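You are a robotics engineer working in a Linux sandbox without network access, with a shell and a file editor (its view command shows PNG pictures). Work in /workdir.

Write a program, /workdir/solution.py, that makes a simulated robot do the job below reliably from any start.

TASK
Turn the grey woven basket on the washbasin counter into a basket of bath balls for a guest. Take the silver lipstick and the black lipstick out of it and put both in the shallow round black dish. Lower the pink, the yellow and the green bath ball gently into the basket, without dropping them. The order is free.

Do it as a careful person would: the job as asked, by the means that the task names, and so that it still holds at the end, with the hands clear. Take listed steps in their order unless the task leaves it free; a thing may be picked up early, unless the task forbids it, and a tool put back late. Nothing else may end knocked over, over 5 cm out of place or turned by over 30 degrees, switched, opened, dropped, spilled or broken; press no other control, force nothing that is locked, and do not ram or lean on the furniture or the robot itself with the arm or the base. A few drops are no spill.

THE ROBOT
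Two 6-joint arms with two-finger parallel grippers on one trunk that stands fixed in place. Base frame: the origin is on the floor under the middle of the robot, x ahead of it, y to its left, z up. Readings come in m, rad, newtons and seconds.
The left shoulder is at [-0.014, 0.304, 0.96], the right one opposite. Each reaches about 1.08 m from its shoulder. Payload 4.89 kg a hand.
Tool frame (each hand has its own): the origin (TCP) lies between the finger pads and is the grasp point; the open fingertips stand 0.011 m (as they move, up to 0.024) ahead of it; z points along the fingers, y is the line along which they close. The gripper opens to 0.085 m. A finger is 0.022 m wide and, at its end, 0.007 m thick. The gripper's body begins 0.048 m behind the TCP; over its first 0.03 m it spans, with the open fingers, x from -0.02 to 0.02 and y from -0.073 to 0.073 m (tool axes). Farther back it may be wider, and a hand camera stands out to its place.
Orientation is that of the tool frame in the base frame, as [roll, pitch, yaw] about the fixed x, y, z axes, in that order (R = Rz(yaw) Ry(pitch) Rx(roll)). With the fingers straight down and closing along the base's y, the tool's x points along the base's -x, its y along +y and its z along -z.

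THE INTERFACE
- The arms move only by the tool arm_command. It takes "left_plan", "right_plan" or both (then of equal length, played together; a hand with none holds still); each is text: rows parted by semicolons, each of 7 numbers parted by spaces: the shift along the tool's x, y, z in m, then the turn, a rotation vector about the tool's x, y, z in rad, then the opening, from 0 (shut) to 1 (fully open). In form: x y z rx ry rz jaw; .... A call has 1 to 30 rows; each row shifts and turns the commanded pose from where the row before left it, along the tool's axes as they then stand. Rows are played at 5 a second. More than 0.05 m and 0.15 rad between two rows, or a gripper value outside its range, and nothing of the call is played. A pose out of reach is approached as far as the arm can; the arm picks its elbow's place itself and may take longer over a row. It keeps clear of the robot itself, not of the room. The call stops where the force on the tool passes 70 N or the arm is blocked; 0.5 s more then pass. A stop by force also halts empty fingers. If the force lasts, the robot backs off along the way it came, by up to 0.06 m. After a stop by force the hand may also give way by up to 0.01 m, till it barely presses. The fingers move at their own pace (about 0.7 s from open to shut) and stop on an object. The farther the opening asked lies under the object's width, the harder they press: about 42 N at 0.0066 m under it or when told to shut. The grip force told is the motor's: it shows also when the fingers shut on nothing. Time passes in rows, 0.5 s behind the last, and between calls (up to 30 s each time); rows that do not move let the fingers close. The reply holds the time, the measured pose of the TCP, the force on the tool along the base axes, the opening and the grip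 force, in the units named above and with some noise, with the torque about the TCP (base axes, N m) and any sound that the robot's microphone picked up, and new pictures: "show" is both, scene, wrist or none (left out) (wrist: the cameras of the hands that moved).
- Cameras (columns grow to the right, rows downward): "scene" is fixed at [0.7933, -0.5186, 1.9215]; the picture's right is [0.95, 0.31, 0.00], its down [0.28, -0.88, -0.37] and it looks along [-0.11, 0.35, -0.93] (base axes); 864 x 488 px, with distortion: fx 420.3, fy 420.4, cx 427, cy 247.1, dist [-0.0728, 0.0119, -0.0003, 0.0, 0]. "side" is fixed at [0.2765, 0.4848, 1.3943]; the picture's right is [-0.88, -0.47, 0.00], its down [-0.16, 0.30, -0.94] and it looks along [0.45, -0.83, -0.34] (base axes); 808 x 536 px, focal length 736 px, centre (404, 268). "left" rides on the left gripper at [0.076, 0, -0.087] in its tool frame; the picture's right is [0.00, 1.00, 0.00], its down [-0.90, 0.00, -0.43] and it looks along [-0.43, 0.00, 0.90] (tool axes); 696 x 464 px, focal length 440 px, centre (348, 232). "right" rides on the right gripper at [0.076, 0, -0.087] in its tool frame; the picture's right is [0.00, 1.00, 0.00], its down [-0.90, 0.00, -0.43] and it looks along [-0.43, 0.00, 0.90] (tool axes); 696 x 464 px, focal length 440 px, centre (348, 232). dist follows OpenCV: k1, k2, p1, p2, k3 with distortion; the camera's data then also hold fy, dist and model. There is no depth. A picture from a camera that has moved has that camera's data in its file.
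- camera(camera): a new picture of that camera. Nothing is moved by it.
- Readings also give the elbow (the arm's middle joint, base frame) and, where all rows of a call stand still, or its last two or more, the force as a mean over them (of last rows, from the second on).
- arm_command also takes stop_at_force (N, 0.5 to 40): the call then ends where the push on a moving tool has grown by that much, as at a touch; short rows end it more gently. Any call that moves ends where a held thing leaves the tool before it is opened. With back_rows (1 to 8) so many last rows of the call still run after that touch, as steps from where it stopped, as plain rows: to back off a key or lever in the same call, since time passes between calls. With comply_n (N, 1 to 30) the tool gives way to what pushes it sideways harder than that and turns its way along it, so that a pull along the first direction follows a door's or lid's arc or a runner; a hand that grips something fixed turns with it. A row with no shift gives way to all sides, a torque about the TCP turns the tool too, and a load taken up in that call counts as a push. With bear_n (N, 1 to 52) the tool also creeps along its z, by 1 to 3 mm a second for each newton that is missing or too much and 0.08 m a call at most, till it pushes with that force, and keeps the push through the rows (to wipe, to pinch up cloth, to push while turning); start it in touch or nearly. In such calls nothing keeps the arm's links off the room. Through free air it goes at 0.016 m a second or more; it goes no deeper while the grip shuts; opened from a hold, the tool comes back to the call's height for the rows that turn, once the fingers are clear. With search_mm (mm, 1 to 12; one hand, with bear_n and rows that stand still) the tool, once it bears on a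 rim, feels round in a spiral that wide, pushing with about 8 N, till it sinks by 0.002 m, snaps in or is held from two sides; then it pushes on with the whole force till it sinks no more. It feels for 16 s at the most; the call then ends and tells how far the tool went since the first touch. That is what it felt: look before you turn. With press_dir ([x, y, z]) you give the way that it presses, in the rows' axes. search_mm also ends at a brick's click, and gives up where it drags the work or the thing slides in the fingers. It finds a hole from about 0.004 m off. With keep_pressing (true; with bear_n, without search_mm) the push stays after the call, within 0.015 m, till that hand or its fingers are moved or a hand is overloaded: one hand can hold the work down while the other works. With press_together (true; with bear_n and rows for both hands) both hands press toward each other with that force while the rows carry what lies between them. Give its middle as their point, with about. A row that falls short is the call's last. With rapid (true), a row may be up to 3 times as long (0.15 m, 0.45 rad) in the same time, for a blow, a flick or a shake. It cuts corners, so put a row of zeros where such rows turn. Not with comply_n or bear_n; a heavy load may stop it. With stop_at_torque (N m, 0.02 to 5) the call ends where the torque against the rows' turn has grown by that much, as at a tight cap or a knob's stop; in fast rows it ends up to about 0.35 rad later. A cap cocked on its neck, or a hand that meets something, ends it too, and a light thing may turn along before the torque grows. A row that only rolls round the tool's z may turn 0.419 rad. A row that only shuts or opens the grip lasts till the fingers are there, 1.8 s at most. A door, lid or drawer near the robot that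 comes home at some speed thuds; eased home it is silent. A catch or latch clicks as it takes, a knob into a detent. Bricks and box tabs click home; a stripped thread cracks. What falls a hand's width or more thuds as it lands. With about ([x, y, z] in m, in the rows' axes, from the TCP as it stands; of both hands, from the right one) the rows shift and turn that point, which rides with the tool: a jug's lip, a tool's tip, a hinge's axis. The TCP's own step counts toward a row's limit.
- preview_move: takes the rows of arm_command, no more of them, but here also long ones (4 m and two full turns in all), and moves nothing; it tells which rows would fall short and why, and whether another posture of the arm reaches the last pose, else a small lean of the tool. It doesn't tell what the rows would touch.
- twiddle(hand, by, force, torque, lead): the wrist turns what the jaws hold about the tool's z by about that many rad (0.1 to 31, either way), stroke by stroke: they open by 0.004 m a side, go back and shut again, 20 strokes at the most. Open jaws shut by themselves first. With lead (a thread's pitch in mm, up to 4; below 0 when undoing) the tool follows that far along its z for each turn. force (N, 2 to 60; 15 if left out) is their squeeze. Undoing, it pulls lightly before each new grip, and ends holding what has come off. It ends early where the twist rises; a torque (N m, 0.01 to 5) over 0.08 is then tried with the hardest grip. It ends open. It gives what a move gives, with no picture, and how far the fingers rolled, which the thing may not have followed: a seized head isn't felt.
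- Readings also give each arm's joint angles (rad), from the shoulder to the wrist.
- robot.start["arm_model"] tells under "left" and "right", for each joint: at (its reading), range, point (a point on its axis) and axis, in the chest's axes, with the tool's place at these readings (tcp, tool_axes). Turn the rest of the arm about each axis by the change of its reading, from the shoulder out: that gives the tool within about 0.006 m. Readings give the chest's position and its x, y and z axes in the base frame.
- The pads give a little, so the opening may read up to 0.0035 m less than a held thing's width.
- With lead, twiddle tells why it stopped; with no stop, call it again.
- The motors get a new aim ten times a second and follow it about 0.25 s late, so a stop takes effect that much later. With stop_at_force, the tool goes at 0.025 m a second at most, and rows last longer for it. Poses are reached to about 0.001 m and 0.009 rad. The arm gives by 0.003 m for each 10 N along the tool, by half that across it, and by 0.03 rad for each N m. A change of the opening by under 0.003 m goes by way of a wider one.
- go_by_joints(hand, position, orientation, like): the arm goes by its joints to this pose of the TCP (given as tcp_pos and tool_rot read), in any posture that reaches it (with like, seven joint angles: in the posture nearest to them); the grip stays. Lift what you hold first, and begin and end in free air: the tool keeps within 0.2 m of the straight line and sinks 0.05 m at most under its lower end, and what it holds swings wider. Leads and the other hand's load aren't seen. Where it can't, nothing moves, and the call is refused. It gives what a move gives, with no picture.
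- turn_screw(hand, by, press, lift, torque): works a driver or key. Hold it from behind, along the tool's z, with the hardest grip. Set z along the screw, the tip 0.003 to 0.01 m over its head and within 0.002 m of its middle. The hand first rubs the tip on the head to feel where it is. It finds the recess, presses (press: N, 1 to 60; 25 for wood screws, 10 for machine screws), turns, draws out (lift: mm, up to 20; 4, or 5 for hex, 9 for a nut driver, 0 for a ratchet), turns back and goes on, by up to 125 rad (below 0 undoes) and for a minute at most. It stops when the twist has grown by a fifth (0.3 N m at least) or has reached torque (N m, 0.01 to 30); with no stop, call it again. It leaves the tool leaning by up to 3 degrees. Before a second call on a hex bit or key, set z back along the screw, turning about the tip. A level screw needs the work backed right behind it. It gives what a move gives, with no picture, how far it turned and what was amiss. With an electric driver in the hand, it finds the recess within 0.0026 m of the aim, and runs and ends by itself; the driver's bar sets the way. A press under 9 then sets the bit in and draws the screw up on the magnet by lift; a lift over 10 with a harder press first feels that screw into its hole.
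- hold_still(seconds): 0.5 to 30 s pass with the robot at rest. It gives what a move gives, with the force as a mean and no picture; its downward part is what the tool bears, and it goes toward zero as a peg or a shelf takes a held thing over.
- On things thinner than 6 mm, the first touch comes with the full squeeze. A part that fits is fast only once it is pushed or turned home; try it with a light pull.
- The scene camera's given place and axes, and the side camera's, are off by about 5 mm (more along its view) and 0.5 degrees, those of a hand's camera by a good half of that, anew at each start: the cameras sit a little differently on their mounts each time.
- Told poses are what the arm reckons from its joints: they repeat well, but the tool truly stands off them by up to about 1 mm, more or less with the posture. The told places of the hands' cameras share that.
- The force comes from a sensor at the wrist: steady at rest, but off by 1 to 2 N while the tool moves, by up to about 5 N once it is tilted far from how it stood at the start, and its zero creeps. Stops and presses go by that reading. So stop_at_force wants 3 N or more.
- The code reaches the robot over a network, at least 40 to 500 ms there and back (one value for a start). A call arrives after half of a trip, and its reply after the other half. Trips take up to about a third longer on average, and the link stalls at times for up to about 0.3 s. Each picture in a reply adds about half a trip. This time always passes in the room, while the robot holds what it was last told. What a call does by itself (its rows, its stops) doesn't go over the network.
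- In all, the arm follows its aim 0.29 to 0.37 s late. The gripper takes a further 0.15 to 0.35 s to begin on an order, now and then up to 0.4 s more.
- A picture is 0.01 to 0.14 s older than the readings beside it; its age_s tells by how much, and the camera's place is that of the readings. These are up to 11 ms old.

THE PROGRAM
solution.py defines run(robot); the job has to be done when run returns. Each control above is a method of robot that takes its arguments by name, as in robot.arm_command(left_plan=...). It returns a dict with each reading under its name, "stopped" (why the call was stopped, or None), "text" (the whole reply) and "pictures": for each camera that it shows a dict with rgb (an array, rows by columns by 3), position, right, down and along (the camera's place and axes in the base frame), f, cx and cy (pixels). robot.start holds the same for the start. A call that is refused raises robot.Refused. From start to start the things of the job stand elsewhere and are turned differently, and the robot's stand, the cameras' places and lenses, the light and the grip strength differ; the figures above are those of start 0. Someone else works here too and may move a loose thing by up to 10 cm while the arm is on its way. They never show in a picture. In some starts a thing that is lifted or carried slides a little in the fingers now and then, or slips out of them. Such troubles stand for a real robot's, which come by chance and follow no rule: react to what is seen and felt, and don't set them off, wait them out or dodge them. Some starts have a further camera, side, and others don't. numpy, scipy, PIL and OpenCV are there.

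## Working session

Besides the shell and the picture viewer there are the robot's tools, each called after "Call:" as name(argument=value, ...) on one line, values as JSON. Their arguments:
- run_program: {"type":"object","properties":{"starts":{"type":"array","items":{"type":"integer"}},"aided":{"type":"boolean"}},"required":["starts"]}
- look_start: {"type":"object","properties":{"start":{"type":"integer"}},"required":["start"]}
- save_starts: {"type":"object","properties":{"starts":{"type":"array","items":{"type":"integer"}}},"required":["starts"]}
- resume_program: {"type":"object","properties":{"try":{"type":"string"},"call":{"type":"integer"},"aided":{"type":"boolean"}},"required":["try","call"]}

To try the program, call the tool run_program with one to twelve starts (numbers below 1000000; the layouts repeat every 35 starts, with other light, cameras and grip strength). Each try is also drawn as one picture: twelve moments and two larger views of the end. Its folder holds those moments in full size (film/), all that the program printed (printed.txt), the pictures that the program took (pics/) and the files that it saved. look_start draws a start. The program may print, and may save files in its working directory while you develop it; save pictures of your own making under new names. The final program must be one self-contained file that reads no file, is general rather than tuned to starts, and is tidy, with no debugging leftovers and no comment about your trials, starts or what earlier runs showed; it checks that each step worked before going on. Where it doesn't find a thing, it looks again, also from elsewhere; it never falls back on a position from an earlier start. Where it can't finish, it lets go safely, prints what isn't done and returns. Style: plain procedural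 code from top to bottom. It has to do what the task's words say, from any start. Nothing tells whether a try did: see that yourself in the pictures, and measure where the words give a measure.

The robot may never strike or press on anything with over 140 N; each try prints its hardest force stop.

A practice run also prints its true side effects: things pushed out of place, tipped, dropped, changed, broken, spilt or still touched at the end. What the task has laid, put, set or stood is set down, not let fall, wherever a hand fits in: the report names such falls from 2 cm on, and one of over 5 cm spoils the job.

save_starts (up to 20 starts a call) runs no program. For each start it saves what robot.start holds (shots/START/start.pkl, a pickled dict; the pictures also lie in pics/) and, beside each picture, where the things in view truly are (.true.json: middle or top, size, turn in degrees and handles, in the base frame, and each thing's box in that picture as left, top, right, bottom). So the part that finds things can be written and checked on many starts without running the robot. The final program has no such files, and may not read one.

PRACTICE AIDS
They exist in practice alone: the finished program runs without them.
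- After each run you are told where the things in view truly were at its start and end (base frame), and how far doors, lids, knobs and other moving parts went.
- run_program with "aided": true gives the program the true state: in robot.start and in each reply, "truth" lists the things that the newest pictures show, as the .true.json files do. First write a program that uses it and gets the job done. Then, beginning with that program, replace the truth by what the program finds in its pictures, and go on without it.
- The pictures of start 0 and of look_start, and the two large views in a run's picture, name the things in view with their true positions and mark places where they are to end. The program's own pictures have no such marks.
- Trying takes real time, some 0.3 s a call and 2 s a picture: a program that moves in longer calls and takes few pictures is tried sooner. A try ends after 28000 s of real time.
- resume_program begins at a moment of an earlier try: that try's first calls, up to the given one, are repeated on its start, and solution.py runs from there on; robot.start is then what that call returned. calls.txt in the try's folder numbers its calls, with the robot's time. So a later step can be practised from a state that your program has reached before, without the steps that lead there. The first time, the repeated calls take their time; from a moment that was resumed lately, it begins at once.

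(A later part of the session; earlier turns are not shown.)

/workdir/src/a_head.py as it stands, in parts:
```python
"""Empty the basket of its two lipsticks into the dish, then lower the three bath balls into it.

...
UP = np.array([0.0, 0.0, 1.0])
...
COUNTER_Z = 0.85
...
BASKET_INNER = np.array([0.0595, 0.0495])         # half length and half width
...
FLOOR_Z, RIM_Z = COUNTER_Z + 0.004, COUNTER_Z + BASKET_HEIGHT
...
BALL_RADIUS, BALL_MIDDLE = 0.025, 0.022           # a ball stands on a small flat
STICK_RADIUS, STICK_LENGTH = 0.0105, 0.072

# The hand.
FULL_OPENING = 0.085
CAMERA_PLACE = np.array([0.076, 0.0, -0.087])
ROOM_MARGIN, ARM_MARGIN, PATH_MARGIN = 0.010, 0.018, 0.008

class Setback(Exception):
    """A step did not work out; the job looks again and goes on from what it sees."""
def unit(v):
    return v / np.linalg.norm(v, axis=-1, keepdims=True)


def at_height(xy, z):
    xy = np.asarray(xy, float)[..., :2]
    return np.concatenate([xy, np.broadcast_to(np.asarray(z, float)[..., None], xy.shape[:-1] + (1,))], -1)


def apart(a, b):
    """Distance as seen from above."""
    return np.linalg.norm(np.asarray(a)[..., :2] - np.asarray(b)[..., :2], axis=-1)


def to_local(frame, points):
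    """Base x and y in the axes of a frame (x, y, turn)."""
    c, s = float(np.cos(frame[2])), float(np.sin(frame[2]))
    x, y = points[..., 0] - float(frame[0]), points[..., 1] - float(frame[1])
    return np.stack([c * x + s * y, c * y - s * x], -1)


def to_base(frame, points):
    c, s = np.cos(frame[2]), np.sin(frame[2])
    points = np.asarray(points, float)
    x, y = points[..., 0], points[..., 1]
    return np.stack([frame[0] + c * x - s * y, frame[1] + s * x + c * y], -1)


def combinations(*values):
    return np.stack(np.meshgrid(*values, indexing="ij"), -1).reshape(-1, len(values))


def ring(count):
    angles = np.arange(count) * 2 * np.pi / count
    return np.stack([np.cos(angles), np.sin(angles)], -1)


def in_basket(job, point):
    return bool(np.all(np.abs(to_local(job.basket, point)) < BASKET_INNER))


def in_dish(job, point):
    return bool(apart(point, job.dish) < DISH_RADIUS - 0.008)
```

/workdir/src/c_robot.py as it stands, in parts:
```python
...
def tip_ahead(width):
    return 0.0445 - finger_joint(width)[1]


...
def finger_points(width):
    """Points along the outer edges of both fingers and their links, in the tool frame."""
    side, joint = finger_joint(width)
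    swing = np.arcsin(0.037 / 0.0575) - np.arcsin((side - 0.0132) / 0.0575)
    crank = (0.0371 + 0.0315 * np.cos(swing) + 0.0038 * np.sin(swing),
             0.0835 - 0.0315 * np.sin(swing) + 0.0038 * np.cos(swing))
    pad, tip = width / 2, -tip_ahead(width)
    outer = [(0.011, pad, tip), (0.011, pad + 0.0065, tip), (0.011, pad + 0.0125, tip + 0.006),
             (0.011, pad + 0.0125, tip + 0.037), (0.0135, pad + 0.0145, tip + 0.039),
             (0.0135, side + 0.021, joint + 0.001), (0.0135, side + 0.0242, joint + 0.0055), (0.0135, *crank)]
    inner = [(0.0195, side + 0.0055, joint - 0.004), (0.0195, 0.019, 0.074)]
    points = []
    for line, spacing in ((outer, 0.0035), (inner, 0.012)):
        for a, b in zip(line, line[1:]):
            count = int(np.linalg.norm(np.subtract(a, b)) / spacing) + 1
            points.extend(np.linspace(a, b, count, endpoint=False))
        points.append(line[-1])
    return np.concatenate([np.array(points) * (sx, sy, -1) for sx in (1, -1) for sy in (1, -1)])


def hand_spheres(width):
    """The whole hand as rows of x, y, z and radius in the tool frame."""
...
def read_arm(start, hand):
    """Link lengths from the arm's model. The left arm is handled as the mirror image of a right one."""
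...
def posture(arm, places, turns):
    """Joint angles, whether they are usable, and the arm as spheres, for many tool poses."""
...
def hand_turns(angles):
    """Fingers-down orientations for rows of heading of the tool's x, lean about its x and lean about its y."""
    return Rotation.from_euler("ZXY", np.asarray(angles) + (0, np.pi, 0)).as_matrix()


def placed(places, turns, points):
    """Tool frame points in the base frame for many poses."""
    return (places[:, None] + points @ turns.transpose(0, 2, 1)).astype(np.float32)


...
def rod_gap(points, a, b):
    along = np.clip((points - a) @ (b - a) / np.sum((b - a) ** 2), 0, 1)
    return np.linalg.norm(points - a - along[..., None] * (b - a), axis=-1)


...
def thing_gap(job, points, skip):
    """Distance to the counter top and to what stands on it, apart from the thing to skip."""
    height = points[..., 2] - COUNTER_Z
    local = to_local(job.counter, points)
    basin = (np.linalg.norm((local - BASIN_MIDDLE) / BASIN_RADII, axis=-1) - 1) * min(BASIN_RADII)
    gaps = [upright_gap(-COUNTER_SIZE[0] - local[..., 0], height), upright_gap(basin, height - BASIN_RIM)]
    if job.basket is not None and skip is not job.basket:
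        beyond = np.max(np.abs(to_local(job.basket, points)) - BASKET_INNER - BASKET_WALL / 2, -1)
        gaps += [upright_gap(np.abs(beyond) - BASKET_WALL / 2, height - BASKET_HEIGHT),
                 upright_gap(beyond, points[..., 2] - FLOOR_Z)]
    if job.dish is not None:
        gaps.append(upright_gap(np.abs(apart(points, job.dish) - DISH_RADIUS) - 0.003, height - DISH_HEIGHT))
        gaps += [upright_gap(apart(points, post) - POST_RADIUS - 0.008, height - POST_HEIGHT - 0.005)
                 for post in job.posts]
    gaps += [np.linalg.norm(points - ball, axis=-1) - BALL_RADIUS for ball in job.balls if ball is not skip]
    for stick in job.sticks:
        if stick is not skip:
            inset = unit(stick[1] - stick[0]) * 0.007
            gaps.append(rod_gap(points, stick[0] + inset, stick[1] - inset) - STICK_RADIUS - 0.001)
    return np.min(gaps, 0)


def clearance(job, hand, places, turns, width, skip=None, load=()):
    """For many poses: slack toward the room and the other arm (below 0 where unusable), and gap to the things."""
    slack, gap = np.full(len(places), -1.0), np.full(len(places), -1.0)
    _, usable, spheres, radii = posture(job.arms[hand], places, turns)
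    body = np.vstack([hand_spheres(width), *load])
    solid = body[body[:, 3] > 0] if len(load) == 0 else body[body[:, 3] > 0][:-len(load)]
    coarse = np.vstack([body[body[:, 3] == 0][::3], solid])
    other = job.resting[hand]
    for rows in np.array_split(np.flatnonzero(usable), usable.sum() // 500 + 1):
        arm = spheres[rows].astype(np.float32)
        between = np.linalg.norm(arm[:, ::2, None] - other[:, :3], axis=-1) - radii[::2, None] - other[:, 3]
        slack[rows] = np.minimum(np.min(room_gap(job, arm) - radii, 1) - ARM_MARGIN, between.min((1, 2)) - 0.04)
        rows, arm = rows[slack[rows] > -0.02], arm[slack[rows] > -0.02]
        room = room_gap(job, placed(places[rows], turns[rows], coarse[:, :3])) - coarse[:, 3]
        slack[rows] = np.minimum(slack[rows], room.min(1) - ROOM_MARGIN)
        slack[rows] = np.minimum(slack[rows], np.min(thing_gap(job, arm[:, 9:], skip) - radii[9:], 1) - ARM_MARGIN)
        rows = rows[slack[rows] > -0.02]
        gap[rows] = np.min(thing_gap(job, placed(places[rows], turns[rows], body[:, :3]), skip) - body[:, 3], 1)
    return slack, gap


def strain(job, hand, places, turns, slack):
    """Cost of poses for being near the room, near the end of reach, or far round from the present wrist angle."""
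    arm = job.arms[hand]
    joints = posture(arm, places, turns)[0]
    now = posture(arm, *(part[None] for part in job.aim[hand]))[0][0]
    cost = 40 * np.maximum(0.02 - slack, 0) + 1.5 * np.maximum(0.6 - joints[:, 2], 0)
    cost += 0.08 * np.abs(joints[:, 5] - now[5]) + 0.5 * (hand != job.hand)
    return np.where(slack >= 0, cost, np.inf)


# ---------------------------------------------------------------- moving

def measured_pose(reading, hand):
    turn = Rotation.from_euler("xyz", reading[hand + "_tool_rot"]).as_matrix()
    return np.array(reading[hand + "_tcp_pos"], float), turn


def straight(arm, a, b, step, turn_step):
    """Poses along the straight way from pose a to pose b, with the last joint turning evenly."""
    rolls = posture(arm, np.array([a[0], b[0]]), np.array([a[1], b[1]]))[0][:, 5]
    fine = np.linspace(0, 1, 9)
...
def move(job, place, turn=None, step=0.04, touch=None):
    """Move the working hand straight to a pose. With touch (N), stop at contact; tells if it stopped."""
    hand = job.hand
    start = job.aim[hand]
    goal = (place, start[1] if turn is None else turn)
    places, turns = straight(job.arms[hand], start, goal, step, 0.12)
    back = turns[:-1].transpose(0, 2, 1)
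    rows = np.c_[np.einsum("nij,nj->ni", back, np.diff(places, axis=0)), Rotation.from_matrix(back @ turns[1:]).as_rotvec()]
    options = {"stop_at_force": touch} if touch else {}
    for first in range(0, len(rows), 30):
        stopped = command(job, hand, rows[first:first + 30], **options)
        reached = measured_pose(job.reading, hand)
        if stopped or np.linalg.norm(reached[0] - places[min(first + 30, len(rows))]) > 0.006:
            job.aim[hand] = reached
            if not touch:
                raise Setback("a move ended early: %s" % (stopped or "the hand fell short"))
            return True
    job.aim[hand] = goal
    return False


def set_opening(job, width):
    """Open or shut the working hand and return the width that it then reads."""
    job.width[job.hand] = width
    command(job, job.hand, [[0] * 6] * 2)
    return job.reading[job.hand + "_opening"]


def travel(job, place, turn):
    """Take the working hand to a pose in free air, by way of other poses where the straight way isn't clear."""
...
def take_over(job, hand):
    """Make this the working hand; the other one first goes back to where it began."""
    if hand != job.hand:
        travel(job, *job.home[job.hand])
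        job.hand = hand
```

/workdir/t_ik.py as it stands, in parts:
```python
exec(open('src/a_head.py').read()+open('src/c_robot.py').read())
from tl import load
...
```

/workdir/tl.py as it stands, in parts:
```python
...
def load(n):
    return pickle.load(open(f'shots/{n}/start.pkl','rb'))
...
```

View /workdir/start0/pics/000_scene.png

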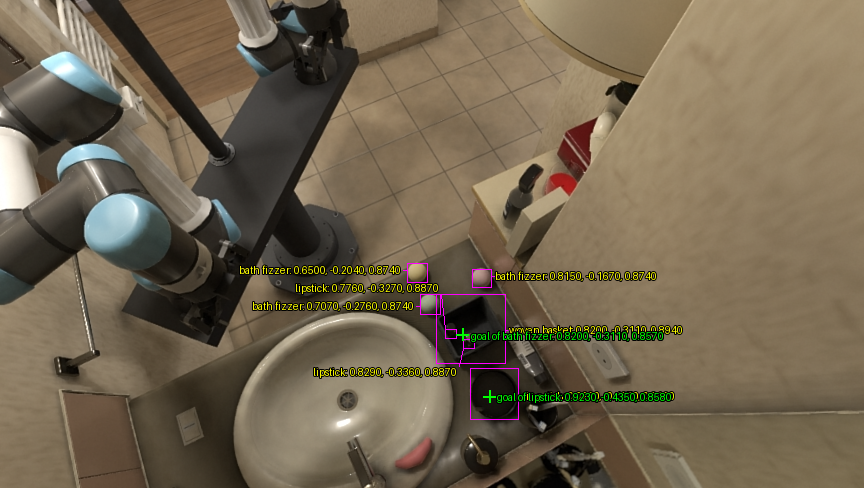

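```bash
cd /workdir; python - <<'EOF'
import re
s=open('src/c_robot.py').read()
s=s.replace("""    points = []
    for line, spacing in ((outer, 0.0035), (inner, 0.012)):""","""    back = [(0.0, y, h) for _, y, h in outer[1:4]]
    points = []
    for line, spacing in ((outer, 0.0035), (back, 0.006), (inner, 0.012)):""")
s=s.replace("""    return np.concatenate([np.array(points) * (sx, sy, -1) for sx in (1, -1) for sy in (1, -1)])""",
"""    return np.unique(np.concatenate([np.array(points) * (sx, sy, -1) for sx in (1, -1) for sy in (1, -1)]), axis=0)""")
s=s.replace("for ball in job.balls if ball is not skip]","for ball in job.balls.values() if ball is not skip]")
s=s.replace("""    solid = body[body[:, 3] > 0] if len(load) == 0 else body[body[:, 3] > 0][:-len(load)]
    coarse = np.vstack([body[body[:, 3] == 0][::3], solid])
""","""    own = hand_spheres(width)
    coarse = own[(own[:, 3] > 0) | (np.arange(len(own)) % 3 == 0)]
""")
s=s.replace("""    cost += 0.08 * np.abs(joints[:, 5] - now[5]) + 0.5 * (hand != job.hand)
    return np.where(slack >= 0, cost, np.inf)
""","""    cost += 0.08 * np.abs(joints[:, 5] - now[5]) + 0.5 * (hand != job.hand)
    cost += 0.4 * (np.einsum("nij,ij->n", turns, job.aim[hand][1]) < 2.995)
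    return np.where(slack >= 0, cost, np.inf)


def rate(job, hand, places, turns, width, hover, wanted, skip=None, load=()):
    \"\"\"Cost of working at poses that are reached straight down from the hover height; wanted is a roomy gap.\"\"\"
    cost = np.full(len(places), np.inf)
    slack, gap = clearance(job, hand, places, turns, width, skip, load)
    rows = np.flatnonzero((slack >= 0) & (gap > -0.0005))
    above = clearance(job, hand, at_height(places[rows], hover), turns[rows], width, skip, load)[0]
    cost[rows] = strain(job, hand, places[rows], turns[rows], np.minimum(slack[rows], above))
    return cost + 4 * np.maximum(1 - gap / wanted, 0) ** 2
""")
open('src/c_robot.py','w').write(s)
EOF
cat > src/d_plan.py <<'EOF'


# ---------------------------------------------------------------- choosing grasps and places

def choice(hand, places, turns, cost, **more):
    best = int(np.argmin(cost))
    return SimpleNamespace(hand=hand, place=places[best], turn=turns[best], cost=cost[best], **more)


def cheapest(choices, what):
    best = min(choices, key=lambda option: option.cost, default=None)
    if best is None or not np.isfinite(best.cost):
        raise Setback("no clear pose to " + what)
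    return best


def headings(count):
    return np.arange(count) * 2 * np.pi / count


def stick_load(stick, place, turn):
    """A lipstick as it lies in a hand that grips it at this pose."""
    ends = (stick - place) @ turn
    inset = unit(ends[1] - ends[0]) * STICK_RADIUS
    spheres = np.c_[np.linspace(ends[0] + inset, ends[1] - inset, 6), np.full(6, STICK_RADIUS)]
    return SimpleNamespace(colour=None, ends=ends, spheres=spheres, up=UP @ turn, width=2 * STICK_RADIUS)


def ball_load(colour, centre, up):
    return SimpleNamespace(colour=colour, spheres=np.r_[centre, BALL_RADIUS][None], up=up, width=2 * BALL_RADIUS)


def stick_grasp(job, hand, stick, lean):
    """The best grasp of a lipstick with a given lean about the line along which the fingers close."""
    axis = unit(stick[1] - stick[0])
    if axis[2] > 0.9:
        heading, behind, aside = combinations(headings(48), [0.011, 0.008], [0, -0.004, 0.004]).T
        grip = stick[1] - behind[:, None] * axis
        cost = 150 * (0.011 - behind) + 100 * np.abs(aside)
    else:
        heading, along, aside = combinations(np.arctan2(axis[1], axis[0]) + headings(2), np.arange(-2, 3) * 0.01, [0]).T
        behind = np.full(len(along), 0.007 - 0.011 * abs(np.sin(lean)))
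        grip = stick.mean(0) + along[:, None] * axis
        cost = 60 * np.abs(along)
    turns = hand_turns(np.c_[heading, 0 * heading, np.full(len(heading), lean)])
    places = grip - aside[:, None] * turns[:, :, 0] - (tip_ahead(2 * STICK_RADIUS) - behind)[:, None] * turns[:, :, 2]
    cost += 2 * abs(lean) + rate(job, hand, places, turns, STICK_OPENING, STICK_HOVER, 0.005, skip=stick)
    return choice(hand, places, turns, cost, thing=stick, hover=STICK_HOVER, opening=STICK_OPENING)


def dish_place(job, hand, load):
    """The best pose at which to set a held lipstick down in the dish, lying or standing as it was."""
    level = Rotation.align_vectors([UP], [load.up])[0]
    turns = np.repeat((Rotation.from_euler("z", headings(24)[:, None]) * level).as_matrix(), 12, axis=0)
    spots = job.dish + 0.021 * np.tile(ring(12), (24, 1))
    lowest = np.min(load.spheres[:, :3] @ load.up) - STICK_RADIUS
    places = at_height(spots - (turns @ load.ends.mean(0))[:, :2], DISH_FLOOR_Z - lowest)
    cost = rate(job, hand, places + 0.005 * UP, turns, STICK_OPENING + 0.004, STICK_HOVER, 0.01, load=load.spheres)
    for post in job.posts:
        cost += 15 * np.maximum(0.06 - apart(spots, post), 0)
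    for stick in job.sticks:
        cost += 40 * np.maximum(0.04 - apart(spots, stick.mean(0)), 0)
    return choice(hand, places, turns, cost, hover=STICK_HOVER, opening=STICK_OPENING + 0.004)


def plan_stick(job):
    """The grasp of a lipstick that is easiest both to make and to take to the dish."""
    grasps = [stick_grasp(job, hand, stick, lean) for stick in sticks_to_move(job)
              for hand in job.arms for lean in np.radians([0, -10, 10, -20, 20, -28, 28])]
    complete = []
    for grasp in sorted(grasps, key=lambda option: option.cost):
        if grasp.cost < min([np.inf] + [option.cost - 0.4 for option in complete]):
            grasp.load = stick_load(grasp.thing, grasp.place, grasp.turn)
            grasp.cost += dish_place(job, grasp.hand, grasp.load).cost
            complete.append(grasp)
    return cheapest(complete, "take a lipstick")


@lru_cache(maxsize=4)
def lift_tables(centre):
    """How far over the basket's floor a held ball must stay for the fingers to open freely.

    Returns hand orientations in the basket's axes; for each the lift that the walls force at every
    spot; and for each the lift that another ball forces at every offset from it.
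    """
    turns = hand_turns(combinations(headings(36), np.radians(np.arange(-24, 25, 6)), np.radians([-24, -12, 0, 12, 24])))
    points = placed(-turns @ centre, turns, finger_points(RELEASE_OPENING))
    over_rim = np.float32(RIM_Z + 0.001 - FLOOR_Z - BALL_MIDDLE) - points[:, :, 2:]
    walls = []
    for axis, spots in enumerate(SPOTS):
        outside = np.abs(points[:, :, axis, None] + spots.astype(np.float32)) > BASKET_INNER[axis] - 0.001
        lifts = np.max(np.where(outside, over_rim, 0), 1).clip(0)
        walls.append(np.where(np.abs(spots) + BALL_RADIUS < BASKET_INNER[axis] - 0.001, lifts, 1))
    x, y = (np.r_[spots + spots[0], spots[1:] + spots[-1]].astype(np.float32) for spots in SPOTS)
    beside = np.tile(np.sqrt(np.maximum(0.0505 ** 2 - x[:, None] ** 2 - y ** 2, 0)), (len(turns), 1, 1))
    for point in points[:, finger_points(RELEASE_OPENING)[:, 2] > -0.005].transpose(1, 2, 0):
        square = 0.026 ** 2 - (point[0, :, None, None] + x[:, None]) ** 2 - (point[1, :, None, None] + y) ** 2
        beside = np.maximum(beside, np.where(square > 0, np.sqrt(np.abs(square)) - point[2, :, None, None], 0))
    return turns, np.maximum(walls[0][:, :, None], walls[1][:, None, :]), beside


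def nearest_spot(spot):
    return tuple(int(np.argmin(np.abs(spots - value))) for spots, value in zip(SPOTS, spot))


def next_to(lifts, beside, spot):
    """The lifts once a further ball lies at the spot with these indices."""
    _, columns, rows = lifts.shape
    i, j = columns - 1 - spot[0], rows - 1 - spot[1]
    return np.maximum(lifts, beside[:, i:i + columns, j:j + rows])


def lift_cost(lifts):
    return (lifts / 0.006) ** 2


def release_options(job, hand, centre):
    """The lift tables cut down to the hand orientations that can be used at the basket where it stands."""
    turns, lifts, beside = lift_tables(tuple(np.round(centre, 3)))
    turns = Rotation.from_euler("z", job.basket[2]).as_matrix() @ turns
    options = SimpleNamespace(hand=hand, centre=centre, turns=turns, lifts=lifts, beside=beside)
    usable = np.isfinite(rate_releases(job, options, lifts + 0.05 * np.hypot(SPOTS[0][:, None], SPOTS[1]))[2])
    if usable.any():
        options.turns, options.lifts, options.beside = turns[usable], lifts[usable], beside[usable]
    return options


def rate_releases(job, options, spot_cost):
    """For each orientation at its cheapest spot: the tool's place, the lift, and the cost of that pose."""
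    rows = np.arange(len(spot_cost))
    i, j = np.unravel_index(spot_cost.reshape(len(rows), -1).argmin(1), spot_cost.shape[1:])
    lift = np.minimum(options.lifts[rows, i, j], 0.1)
    balls = at_height(to_base(job.basket, np.c_[SPOTS[0][i], SPOTS[1][j]]), FLOOR_Z + BALL_MIDDLE + lift)
    places = balls - options.turns @ options.centre
    others = SimpleNamespace(**{**vars(job), "balls": {}})
    cost = rate(others, options.hand, places, options.turns, RELEASE_OPENING, BALL_HOVER, 0.003, skip=job.basket)
    return places, lift, cost + spot_cost[rows, i, j]


def spot_costs(options, taken):
    """Lifts and costs for the next ball, given the spots taken; the second ball leaves room for the third."""
    lifts = options.lifts
    for spot in taken:
        lifts = next_to(lifts, options.beside, nearest_spot(spot))
    cost = lift_cost(lifts)
    if len(taken) == 0:
        cost += 30 * np.hypot(SPOTS[0][:, None], SPOTS[1])
    elif len(taken) == 1:
        lowest = lifts.min(0)
        after = np.full(lowest.shape, lift_cost(0.05))
        useful = lifts.min((1, 2)) < lowest.min() + 0.02
        for spot in np.argwhere(lowest < lowest.min() + 0.016):
            after[tuple(spot)] = lift_cost(next_to(lifts[useful], options.beside[useful], spot).min())
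        cost += after
    return lifts, cost


def spots_taken(job, without=None):
    return [to_local(job.basket, ball) for ball in job.balls.values() if in_basket(job, ball) and ball is not without]


def basket_place(job, hand, centre, up=None):
    """The best pose at which to let go of a ball; up, in tool axes, is the way its flat side should face from."""
    options = release_options(job, hand, centre)
    options.lifts, cost = spot_costs(options, spots_taken(job))
    places, lift, cost = rate_releases(job, options, cost)
    cost += 2 * np.arccos(options.turns[:, 2] @ (-UP if up is None else up) * 0.9999)
    return choice(hand, places, options.turns, cost, lift=lift[np.argmin(cost)], hover=BALL_HOVER, opening=RELEASE_OPENING)


def plan_ball(job):
    """The grasp of a bath ball that is easiest, leaning much as the hand will have to lean in the basket."""
    centre = (tip_ahead(2 * BALL_RADIUS) - BALL_GRIP) * UP
    turns = hand_turns(combinations(headings(24), np.radians(np.arange(-24, 25, 8)), np.radians(np.arange(-36, 37, 12))))
    grasps = []
    for hand in sorted(job.arms, key=lambda name: name != job.hand):
        if any(grasp.cost < 5 for grasp in grasps):
            break
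        release = basket_place(job, hand, centre)
        tipping = 2 * np.arccos(turns[:, 2] @ release.turn[2] * 0.9999)
        for colour in balls_to_move(job) if np.isfinite(release.cost) else ():
            places = job.balls[colour] - turns @ centre
            cost = rate(job, hand, places, turns, BALL_OPENING, BALL_HOVER, 0.008, skip=job.balls[colour])
            grasp = choice(hand, places, turns, cost + tipping, thing=job.balls[colour], hover=BALL_HOVER, opening=BALL_OPENING)
            grasp.load = ball_load(colour, centre, grasp.turn[2])
            grasp.cost += 20 * apart(grasp.place, job.aim[hand][0]).clip(0, 0.05) + 100 * max(release.lift - 0.012, 0)
            grasps.append(grasp)
    return cheapest(grasps, "take a bath ball")


def push_pose(job, ball, goal):
    """The best way to slide a ball in the basket to a goal with the side of the shut fingers."""
    way = unit(goal - ball)
    flip, side_lean, lean, deep = combinations([0, 1], np.radians(np.arange(-24, 25, 6)),
                                               np.radians(np.arange(-24, 25, 6)), [0.003, -0.002]).T
    turns = hand_turns(np.c_[np.arctan2(way[1], way[0]) + np.pi * flip, side_lean, lean])
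    contact = np.c_[(0.011 + BALL_RADIUS) * (1 - 2 * flip), 0 * flip, tip_ahead(0) - deep]
    places = ball - np.einsum("nij,nj->ni", turns, contact) - 0.003 * way
    shift = goal - ball + 0.003 * way
    cost = 2 * np.abs(lean) + np.abs(side_lean) + (deep < 0)
    for share in (0, 1):
        cost += rate(job, job.hand, places + share * shift, turns, 0.0, BALL_HOVER, 0.004, skip=ball)
    return choice(job.hand, places, turns, cost, shift=shift, hover=BALL_HOVER, opening=0.0)


def plan_push(job):
    """A push of a ball into a corner that lets the next balls be lowered further, or None if none is worth it."""
    if not spots_taken(job):
        return None
    options = release_options(job, job.hand, (tip_ahead(2 * BALL_RADIUS) - BALL_GRIP) * UP)
    present = spot_costs(options, spots_taken(job))[1].min()
    pushes = []
    for ball in job.balls.values():
        for corner in combinations([-1, 1], [-1, 1]) * (BASKET_INNER - BALL_RADIUS):
            goal, others = at_height(to_base(job.basket, corner), ball[2]), spots_taken(job, ball)
            if not in_basket(job, ball) or apart(goal, ball) < 0.004:
                continue
            if all(rod_gap(other, to_local(job.basket, ball), corner) > 0.048 for other in others):
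                push = push_pose(job, ball, goal)
                if np.isfinite(push.cost):
                    push.forecast = spot_costs(options, others + [corner])[1].min()
                    push.cost += push.forecast
                    pushes.append(push)
    return min((push for push in pushes if push.forecast < present - 2.5), key=lambda push: push.cost, default=None)
EOF
cat > src/e_task.py <<'EOF'


# ---------------------------------------------------------------- the job

def sticks_to_move(job):
    return [stick for stick in job.sticks if not in_dish(job, stick.mean(0))]


def balls_to_move(job):
    return [colour for colour, ball in job.balls.items() if not in_basket(job, ball)]


def look_at(job, target, distance):
    """Take a hand camera to a clear pose over the target, a new one each time, and look."""
    turns = hand_turns(combinations(headings(24), np.radians([-15, 0, 15]), np.radians([-30, -15, 0, 15, 30])))
    sight = turns @ unit(np.array([-0.33, 0.0, 0.94]))
    cameras = target - distance * sight
    places = cameras - turns @ CAMERA_PLACE
    cost = 3 * np.arccos(-sight[:, 2]) + sum(np.linalg.norm(cameras - view, axis=-1) < 0.06 for view in job.views)
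    views = []
    for hand in [job.hand] if job.load else job.arms:
        slack, gap = clearance(job, hand, places, turns, job.width[hand], load=job.load.spheres if job.load else ())
        views.append(choice(hand, places, turns, cost + strain(job, hand, places, turns, np.where(gap > 0.02, slack, -1))))
    view = cheapest(views, "look from")
    take_over(job, view.hand)
    travel(job, view.place, view.turn)
    job.views = job.views[-3:] + [view.place + view.turn @ CAMERA_PLACE]
    look(job)


def missing(job):
    """Names of the things whose place is not known."""
    held = job.load.colour or "lipstick" if job.load else None
    names = [name for name in ("basket", "dish") if getattr(job, name) is None]
    names += [colour + " bath ball" for colour in COLOURS if colour not in job.balls and colour != held]
    return names + ["lipstick"] * (2 - len(job.sticks) - (held == "lipstick"))


def survey(job):
    """Look over the counter, from more and more places while something is missing."""
    for u, v, distance in SURVEY_POINTS:
        look_at(job, at_height(to_base(job.counter, (u, v)), COUNTER_Z), distance)
        if "lipstick" in missing(job) and job.basket is not None:
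            look_at(job, at_height(job.basket, RIM_Z), 0.22)
        if not missing(job):
            break
    job.surveyed = True


def hover_over(job, plan):
    """Go over the planned pose and look, planning anew until what is seen there bears the plan out."""
    pose = plan()
    for _ in range(5):
        take_over(job, pose.hand)
        if not job.load and job.width[job.hand] != pose.opening:
            set_opening(job, pose.opening)
        travel(job, at_height(pose.place, pose.hover), pose.turn)
        look(job)
        if job.basket is None or job.dish is None:
            raise Setback("the basket or the dish is not where it was")
        before, pose = pose, plan()
        if pose is None:
            raise Setback("the things have moved")
        if pose.hand == before.hand and apart(pose.place, before.place) < 0.008 and np.sum(pose.turn * before.turn) > 2.99:
            move(job, at_height(pose.place, pose.hover), pose.turn)
            return pose
    raise Setback("the things keep changing their places")


def lower(job, place, slow):
    """Go straight down, slowly over the last stretch, until a touch; returns the height left over the place."""
    if not move(job, place + slow * UP, step=0.005, touch=4):
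        move(job, place, step=0.002, touch=3)
    return job.aim[job.hand][0][2] - place[2]


def rise(job, height):
    """Go straight up to a height, feeling the way at first."""
    place = job.aim[job.hand][0]
    if place[2] < height - 0.001:
        move(job, at_height(place, min(height, place[2] + 0.03)), step=0.008)
        move(job, at_height(place, height), step=0.02)


def holding(job):
    return abs(job.reading[job.hand + "_opening"] - job.load.width) < 0.008


def pick_up(job, plan):
    grasp = hover_over(job, lambda: plan(job))
    if lower(job, grasp.place, 0.004) > 0.002:
        raise Setback("the fingers met something on the way down")
    job.load = grasp.load
    set_opening(job, 0.0)
    if not holding(job):
        job.load = None
        set_opening(job, grasp.opening)
        raise Setback("the grip missed")
    job.load.origin = grasp
    job.sticks = [stick for stick in job.sticks if stick is not grasp.thing]
    job.balls.pop(job.load.colour, None)
    rise(job, grasp.hover)


def let_go(job, opening):
    """Open the hand, note where the thing was left, and draw the hand up."""
    place, turn = job.aim[job.hand]
    if job.load.colour:
        job.balls[job.load.colour] = at_height(place + turn @ job.load.spheres[0, :3], FLOOR_Z + BALL_MIDDLE)
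    else:
        job.sticks.append(place + job.load.ends @ turn.T)
    job.load = None
    set_opening(job, opening)
    rise(job, BALL_HOVER)


def put_stick(job):
    pose = hover_over(job, lambda: cheapest([dish_place(job, job.hand, job.load)], "set the lipstick down"))
    left = lower(job, pose.place - 0.01 * UP, 0.025)
    if not 0.001 < left < 0.028:
        raise Setback("the lipstick did not meet the dish's floor")
    let_go(job, pose.opening)
    look(job)


def put_ball(job):
    pose = hover_over(job, lambda: cheapest([basket_place(job, job.hand, job.load.spheres[0, :3], job.load.up)],
                                            "lower the ball"))
    depth = min(pose.lift + 0.004, 0.004 if pose.lift < 0.002 else 0.002)
    lift = lower(job, pose.place - depth * UP, 0.02) + pose.lift - depth
    if lift > 0.016 + 0.004 * job.setbacks_in_a_row:
        raise Setback("the ball could not be lowered nearer than %.0f mm to the basket's floor" % (1000 * lift))
    let_go(job, pose.opening)
    look_at(job, at_height(job.basket, RIM_Z), 0.22)


def make_room(job):
    push = hover_over(job, lambda: plan_push(job))
    job.pushes += 1
    if lower(job, push.place, 0.004) > 0.002:
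        raise Setback("the fingers met something in the basket")
    move(job, push.place + push.shift, step=0.003, touch=3)
    move(job, job.aim[job.hand][0] - 0.002 * unit(push.shift))
    rise(job, push.hover)
    look_at(job, at_height(job.basket, RIM_Z), 0.22)


def next_step(job):
    """Do what comes next, going by what was last seen. Tells whether there was anything to do."""
    if not job.surveyed:
        survey(job)
    elif job.basket is None or job.dish is None:
        raise Setback("the basket or the dish is not to be seen")
    elif job.load:
        (put_ball if job.load.colour else put_stick)(job)
    elif sticks_to_move(job):
        pick_up(job, plan_stick)
    elif balls_to_move(job) and job.pushes < 5 and plan_push(job):
        make_room(job)
    elif balls_to_move(job):
        pick_up(job, plan_ball)
    else:
        survey(job)
        return bool(sticks_to_move(job) or balls_to_move(job))
    return True


def recover(job):
    """After a setback: find out whether the load is still held, and draw the hand up."""
    job.reading = job.robot.hold_still(seconds=1.0)
    if job.load and not holding(job):
        job.load = None
    job.surveyed = False
    rise(job, STICK_HOVER if job.load and not job.load.colour else BALL_HOVER)


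def begin(robot):
    start = robot.start
    arms = {hand: read_arm(start, hand) for hand in ("right", "left")}
    home = {hand: measured_pose(start, hand) for hand in arms}
    resting = {}
    for hand, other in (("right", "left"), ("left", "right")):
        place, turn = home[other]
        _, _, spheres, radii = posture(arms[other], place[None], turn[None])
        resting[hand] = np.vstack([np.c_[spheres[0], radii][::2], np.r_[place - 0.05 * turn[:, 2], 0.11]]).astype(np.float32)
    return SimpleNamespace(
        robot=robot, reading=start, hand="right", arms=arms, home=home, aim=dict(home), resting=resting,
        width=dict.fromkeys(arms, FULL_OPENING), load=None, views=[], surveyed=False, pushes=0, setbacks_in_a_row=0,
        counter=None, basket=None, dish=None, posts=[], balls={}, sticks=[])


def run(robot):
    job = begin(robot)
    first_look(job)
    for _ in range(40):
        try:
            held = job.load
            if not next_step(job):
                break
            if held and not job.load:
                job.setbacks_in_a_row = 0
        except Setback as setback:
            print("Setback:", setback)
            job.setbacks_in_a_row += 1
            recover(job)
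            if job.setbacks_in_a_row > 6:
                break
    travel(job, *job.home[job.hand])
    print("missing", missing(job), "to move", sticks_to_move(job), balls_to_move(job))
EOF
python - <<'EOF'
s=open('/workdir/src/a_head.py').read()
s=s.replace("""STICK_RADIUS, STICK_LENGTH = 0.0105, 0.072
""","""STICK_RADIUS, STICK_LENGTH = 0.0105, 0.072
DISH_FLOOR_Z = COUNTER_Z + 0.005
COLOURS = ("pink", "yellow", "green")
SPOTS = (np.arange(-17, 18) * 0.002, np.arange(-12, 13) * 0.002)      # places for a ball along and across the basket
SURVEY_POINTS = [(-0.30, -0.13, 0.42), (-0.42, -0.13, 0.30), (-0.16, -0.15, 0.32), (-0.28, -0.45, 0.42)]
""")
s=s.replace("""ROOM_MARGIN,""","""STICK_OPENING, BALL_OPENING, RELEASE_OPENING = 0.028, 0.062, 0.054
BALL_GRIP = 0.004                                 # how far the fingertips reach past a ball's middle
STICK_HOVER, BALL_HOVER = RIM_Z + 0.095, RIM_Z + 0.07
ROOM_MARGIN,""")
open('/workdir/src/a_head.py','w').write(s)
EOF
python -c "
import pickle
r=pickle.load(open('runs/003_start0/ex1.pkl','rb'))
print(r[1].keys()); print(r[1]['text']); print(r[1]['truth'])"; cat shots/0/pics/000_scene.true.json | head -c 1500; tail -30 runs/007_start0/printed.txt
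```

```text
dict_keys(['stopped', 'text', 'clock', 'left_tcp_pos', 'left_tool_rot', 'left_contact_force', 'left_wrist_torque', 'left_opening', 'left_grasp_force', 'left_joint angles', 'left_elbow', 'right_tcp_pos', 'right_tool_rot', 'right_contact_force', 'right_wrist_torque', 'right_opening', 'right_grasp_force', 'right_joint angles', 'right_elbow', "right joints allow a turn about the tool's z of", 'chest position', 'chest axes', 'truth', 'pictures'])
clock: 5.0
left_tcp_pos: [0.3845, 0.0541, 1.2726]
left_tool_rot: [-3.142, 0.0, -3.14]
left_contact_force: [0.5, -0.1, -0.4]
left_wrist_torque: [0.03, 0.06, 0.0]
left_opening: 0.085
left_grasp_force: 0.0
left_joint angles: [0.567, 0.0, 0.0, 1.234, 1.234, 1.571, 0.569]
left_elbow: [0.0558, 0.414, 1.385]
right_tcp_pos: [0.8056, -0.3254, 1.0502]
right_tool_rot: [3.14, -0.005, 2.355]
right_contact_force: [0.4, 0.2, -0.1]
right_wrist_torque: [-0.02, 0.07, -0.02]
right_opening: 0.085
right_grasp_force: 0.1
right_joint angles: [-0.054, 0.623, 0.0, 0.979, 1.599, 1.566, 0.733]
right_elbow: [0.3081, -0.427, 1.3049]
right joints allow a turn about the tool's z of: [2.269, -3.665]
chest position: [0.0002, -0.0, 0.9599]
chest axes: [[1.0, 0.0001, -0.0001], [-0.0001, 1.0, 0.0], [0.0001, 0.0, 1.0]]
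[{'name': 'lipstick', 'centre': [0.829, -0.336, 0.887], 'size': [0.02, 0.02, 0.067], 'yaw': -125.0, 'tilt': 0, 'foot_top_z': [0.854, 0.921]}, {'name': 'ring dish', 'centre': [0.92, -0.437, 0.912], 'size': [0.115, 0.112, 0.125], 'yaw': -135.0, 'tilt': 0, 'foot_top_z': [0.85, 0.975]}, {'name': 'lipstick', 'centre': [0.776, -0.327, 0.887], 'size': [0.02, 0.02, 0.067], 'yaw': -125.0, 'tilt': 0, 'foot_top_z': [0.854, 0.921]}, {'name': 'bath fizzer', 'centre': [0.815, -0.167, 0.874], 'size': [0.05, 0.05, 0.047], 'yaw': -134.0, 'tilt': 0, 'foot_top_z': [0.85, 0.897]}, {'name': 'woven basket', 'centre': [0.82, -0.311, 0.894], 'size': [0.128, 0.108, 0.088], 'yaw': -135.0, 'tilt': 0, 'foot_top_z': [0.85, 0.938]}, {'name': 'bath fizzer', 'centre': [0.65, -0.204, 0.874], 'size': [0.05, 0.05, 0.047], 'yaw': -65.0, 'tilt': 0, 'foot_top_z': [0.85, 0.897]}, {'name': 'bath fizzer', 'centre': [0.707, -0.276, 0.874], 'size': [0.05, 0.05, 0.047], 'yaw': -38.0, 'tilt': 0, 'foot_top_z': [0.85, 0.897]}, {'name': 'lipstick cap', 'centre': [0.829, -0.336, 0.904], 'size': [0.021, 0.02, 0.044], 'yaw': -125.0, 'tilt': 0, 'foot_top_z': [0.882, 0.926]}, {'name': 'lipstick cap', 'centre': [0.776, -0.327, 0.904], 'size': [0.021, 0.02, 0.044], 'yaw': -125.0, 'tilt': 0, 'foot_top_z': [0.882, 0.926]}, {'name': 'scent refill box', 'centre': [0.879, -0.132, 1.169], 'size': [0.088, 0.03, 0.182], 'yaw': -129.0, 'tilt': 0, 'foot_top_z': [1.078, 1.26]}, {'name': 'toothbrush', 'centre': [0.999, -0.451, 0.946], 'size': [0.18, 0.013, 0.016], 'yaw': -174.0, 'tilt': 79, 'foot_top_z': [0.856, 1.036]}, {'name': 'squeezed toothpaste tube', 'centre': [0.972, -0.319, 0.86], 'size': [0.045, 0.03, 0.142], 'yaw': -135.0, 'tilt': 84, 'foot_top_z': [0.837, 0.882]}, {'name': 'soap dispenser pump', 'centre': [0.907, -0.566, 1.029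], 'handles': [[0.916, -0.573, 1.039]], 'moves': 'slides', 'axis': [0.0, 0.0, -1.0], 'now': -0.0, 'shut_open': [0.0, 0.014]}, {'name': 'room spray bottle', 'centre': [0.839, -0.086, 1.179], 'size': [0.048, 0.054, 0.202], 'yaw': 155.0, 'tilt': 0, 'foot_top_z': [1.078, 1.28]}, {'name': 'toothbrush', 'centre': [1.033, -0.429, 0.944], 'size': [0.18, 0.013, 0.016], 'yaw': 43.0, 'tilt': 101, 'foot_top_z': [0.854, 1.034]}, {'name': 'toothbrush', 'centre': [1.013, -0.469, 0.946], 'size': [0.18, 0.013, 0.016], 'yaw': -104.0, 'tilt': 80, 'foot_top_z': [0.856, 1.036]}]
{"time_s": 0.0, "things": [{"name": "lipstick", "centre": [0.829, -0.336, 0.887], "size": [0.02, 0.02, 0.067], "yaw": -125.0, "tilt": 0, "foot_top_z": [0.854, 0.921], "box": [463, 339, 474, 348]}, {"name": "ring dish", "centre": [0.92, -0.437, 0.912], "size": [0.115, 0.112, 0.125], "yaw": -135.0, "tilt": 0, "foot_top_z": [0.85, 0.975], "box": [470, 368, 518, 419]}, {"name": "lipstick", "centre": [0.776, -0.327, 0.887], "size": [0.02, 0.02, 0.067], "yaw": -125.0, "tilt": 0, "foot_top_z": [0.854, 0.921], "box": [445, 329, 456, 338]}, {"name": "bath fizzer", "centre": [0.815, -0.167, 0.874], "size": [0.05, 0.05, 0.047], "yaw": -134.0, "tilt": 0, "foot_top_z": [0.85, 0.897], "box": [472, 269, 491, 287]}, {"name": "woven basket", "centre": [0.82, -0.311, 0.894], "size": [0.128, 0.108, 0.088], "yaw": -135.0, "tilt": 0, "foot_top_z": [0.85, 0.938], "box": [436, 294, 505, 363]}, {"name": "bath fizzer", "centre": [0.65, -0.204, 0.874], "size": [0.05, 0.05, 0.047], "yaw": -65.0, "tilt": 0, "foot_top_z": [0.85, 0.897], "box": [407, 263, 427, 282]}, {"name": "bath fizzer", "centre": [0.707, -0.276, 0.874], "size": [0.05, 0.05, 0.047], "yaw": -38.0, "tilt": 0, "foot_top_z": [0.85, 0.897], "box": [420, 294, 440, 314]}]}set [ 0.8201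 -0.3106  0.8946] err [0.1 0.4 9.8] [ 0.002  0.002 -0.005] F [0.6, 0.0, 0.7] w 0.0488 41.3 t 73.9 ["stopped in row 18 (right hand): the force on the tool changed by as much as was asked; the commanded pose now lies on the row's line, as far along as the tool got"]
      lipstick -0.0042 0.14 0.888 145.0 0
      ring dish 0.0184 0.1598 0.912 -135.0 0
      lipstick 0.0339 0.14 0.888 145.0 0
      bath fizzer -0.0983 -0.1054 0.874 -134.0 0
      woven basket -0.0007 0.0021 0.894 -135.0 0
      bath fizzer -0.0007 -0.0007 0.878 -118.0 0
      bath fizzer 0.0552 -0.1047 0.874 -38.0 0
      lipstick cap -0.0042 0.14 0.905 145.0 0
      lipstick cap 0.0339 0.14 0.905 145.0 0
open [ 0.8201 -0.3106  0.8946] err [0. 0. 0.] [0. 0. 0.] F [0.9, -0.1, 0.3] w 0.0538 0.0 t 75.9 
      lipstick -0.0042 0.14 0.888 145.0 0
      ring dish 0.0184 0.1598 0.912 -135.0 0
      lipstick 0.0339 0.14 0.888 145.0 0
      bath fizzer -0.0983 -0.1054 0.874 -134.0 0
      woven basket -0.0007 0.0021 0.894 -135.0 0
      bath fizzer -0.0 -0.0014 0.878 -118.0 0
      bath fizzer 0.0552 -0.1047 0.874 -38.0 0
      lipstick cap -0.0042 0.14 0.905 145.0 0
      lipstick cap 0.0339 0.14 0.905 145.0 0
 [ 0.8199 -0.3105  1.0047] err [-0.2  0.1  0.1] [0.    0.001 0.   ] F [0.5, 0.5, -0.4] w 0.0538 0.2 t 79.0 
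      lipstick -0.0042 0.14 0.888 145.0 0
      ring dish 0.0184 0.1598 0.912 -135.0 0
      lipstick 0.0339 0.14 0.888 145.0 0
      bath fizzer -0.0983 -0.1054 0.874 -134.0 0
      woven basket -0.0007 0.0021 0.894 -135.0 0
      bath fizzer -0.0 -0.0014 0.878 -118.0 0
      bath fizzer 0.0552 -0.1047 0.874 -38.0 0
      lipstick cap -0.0042 0.14 0.905 145.0 0
      lipstick cap 0.0339 0.14 0.905 145.0 0
```

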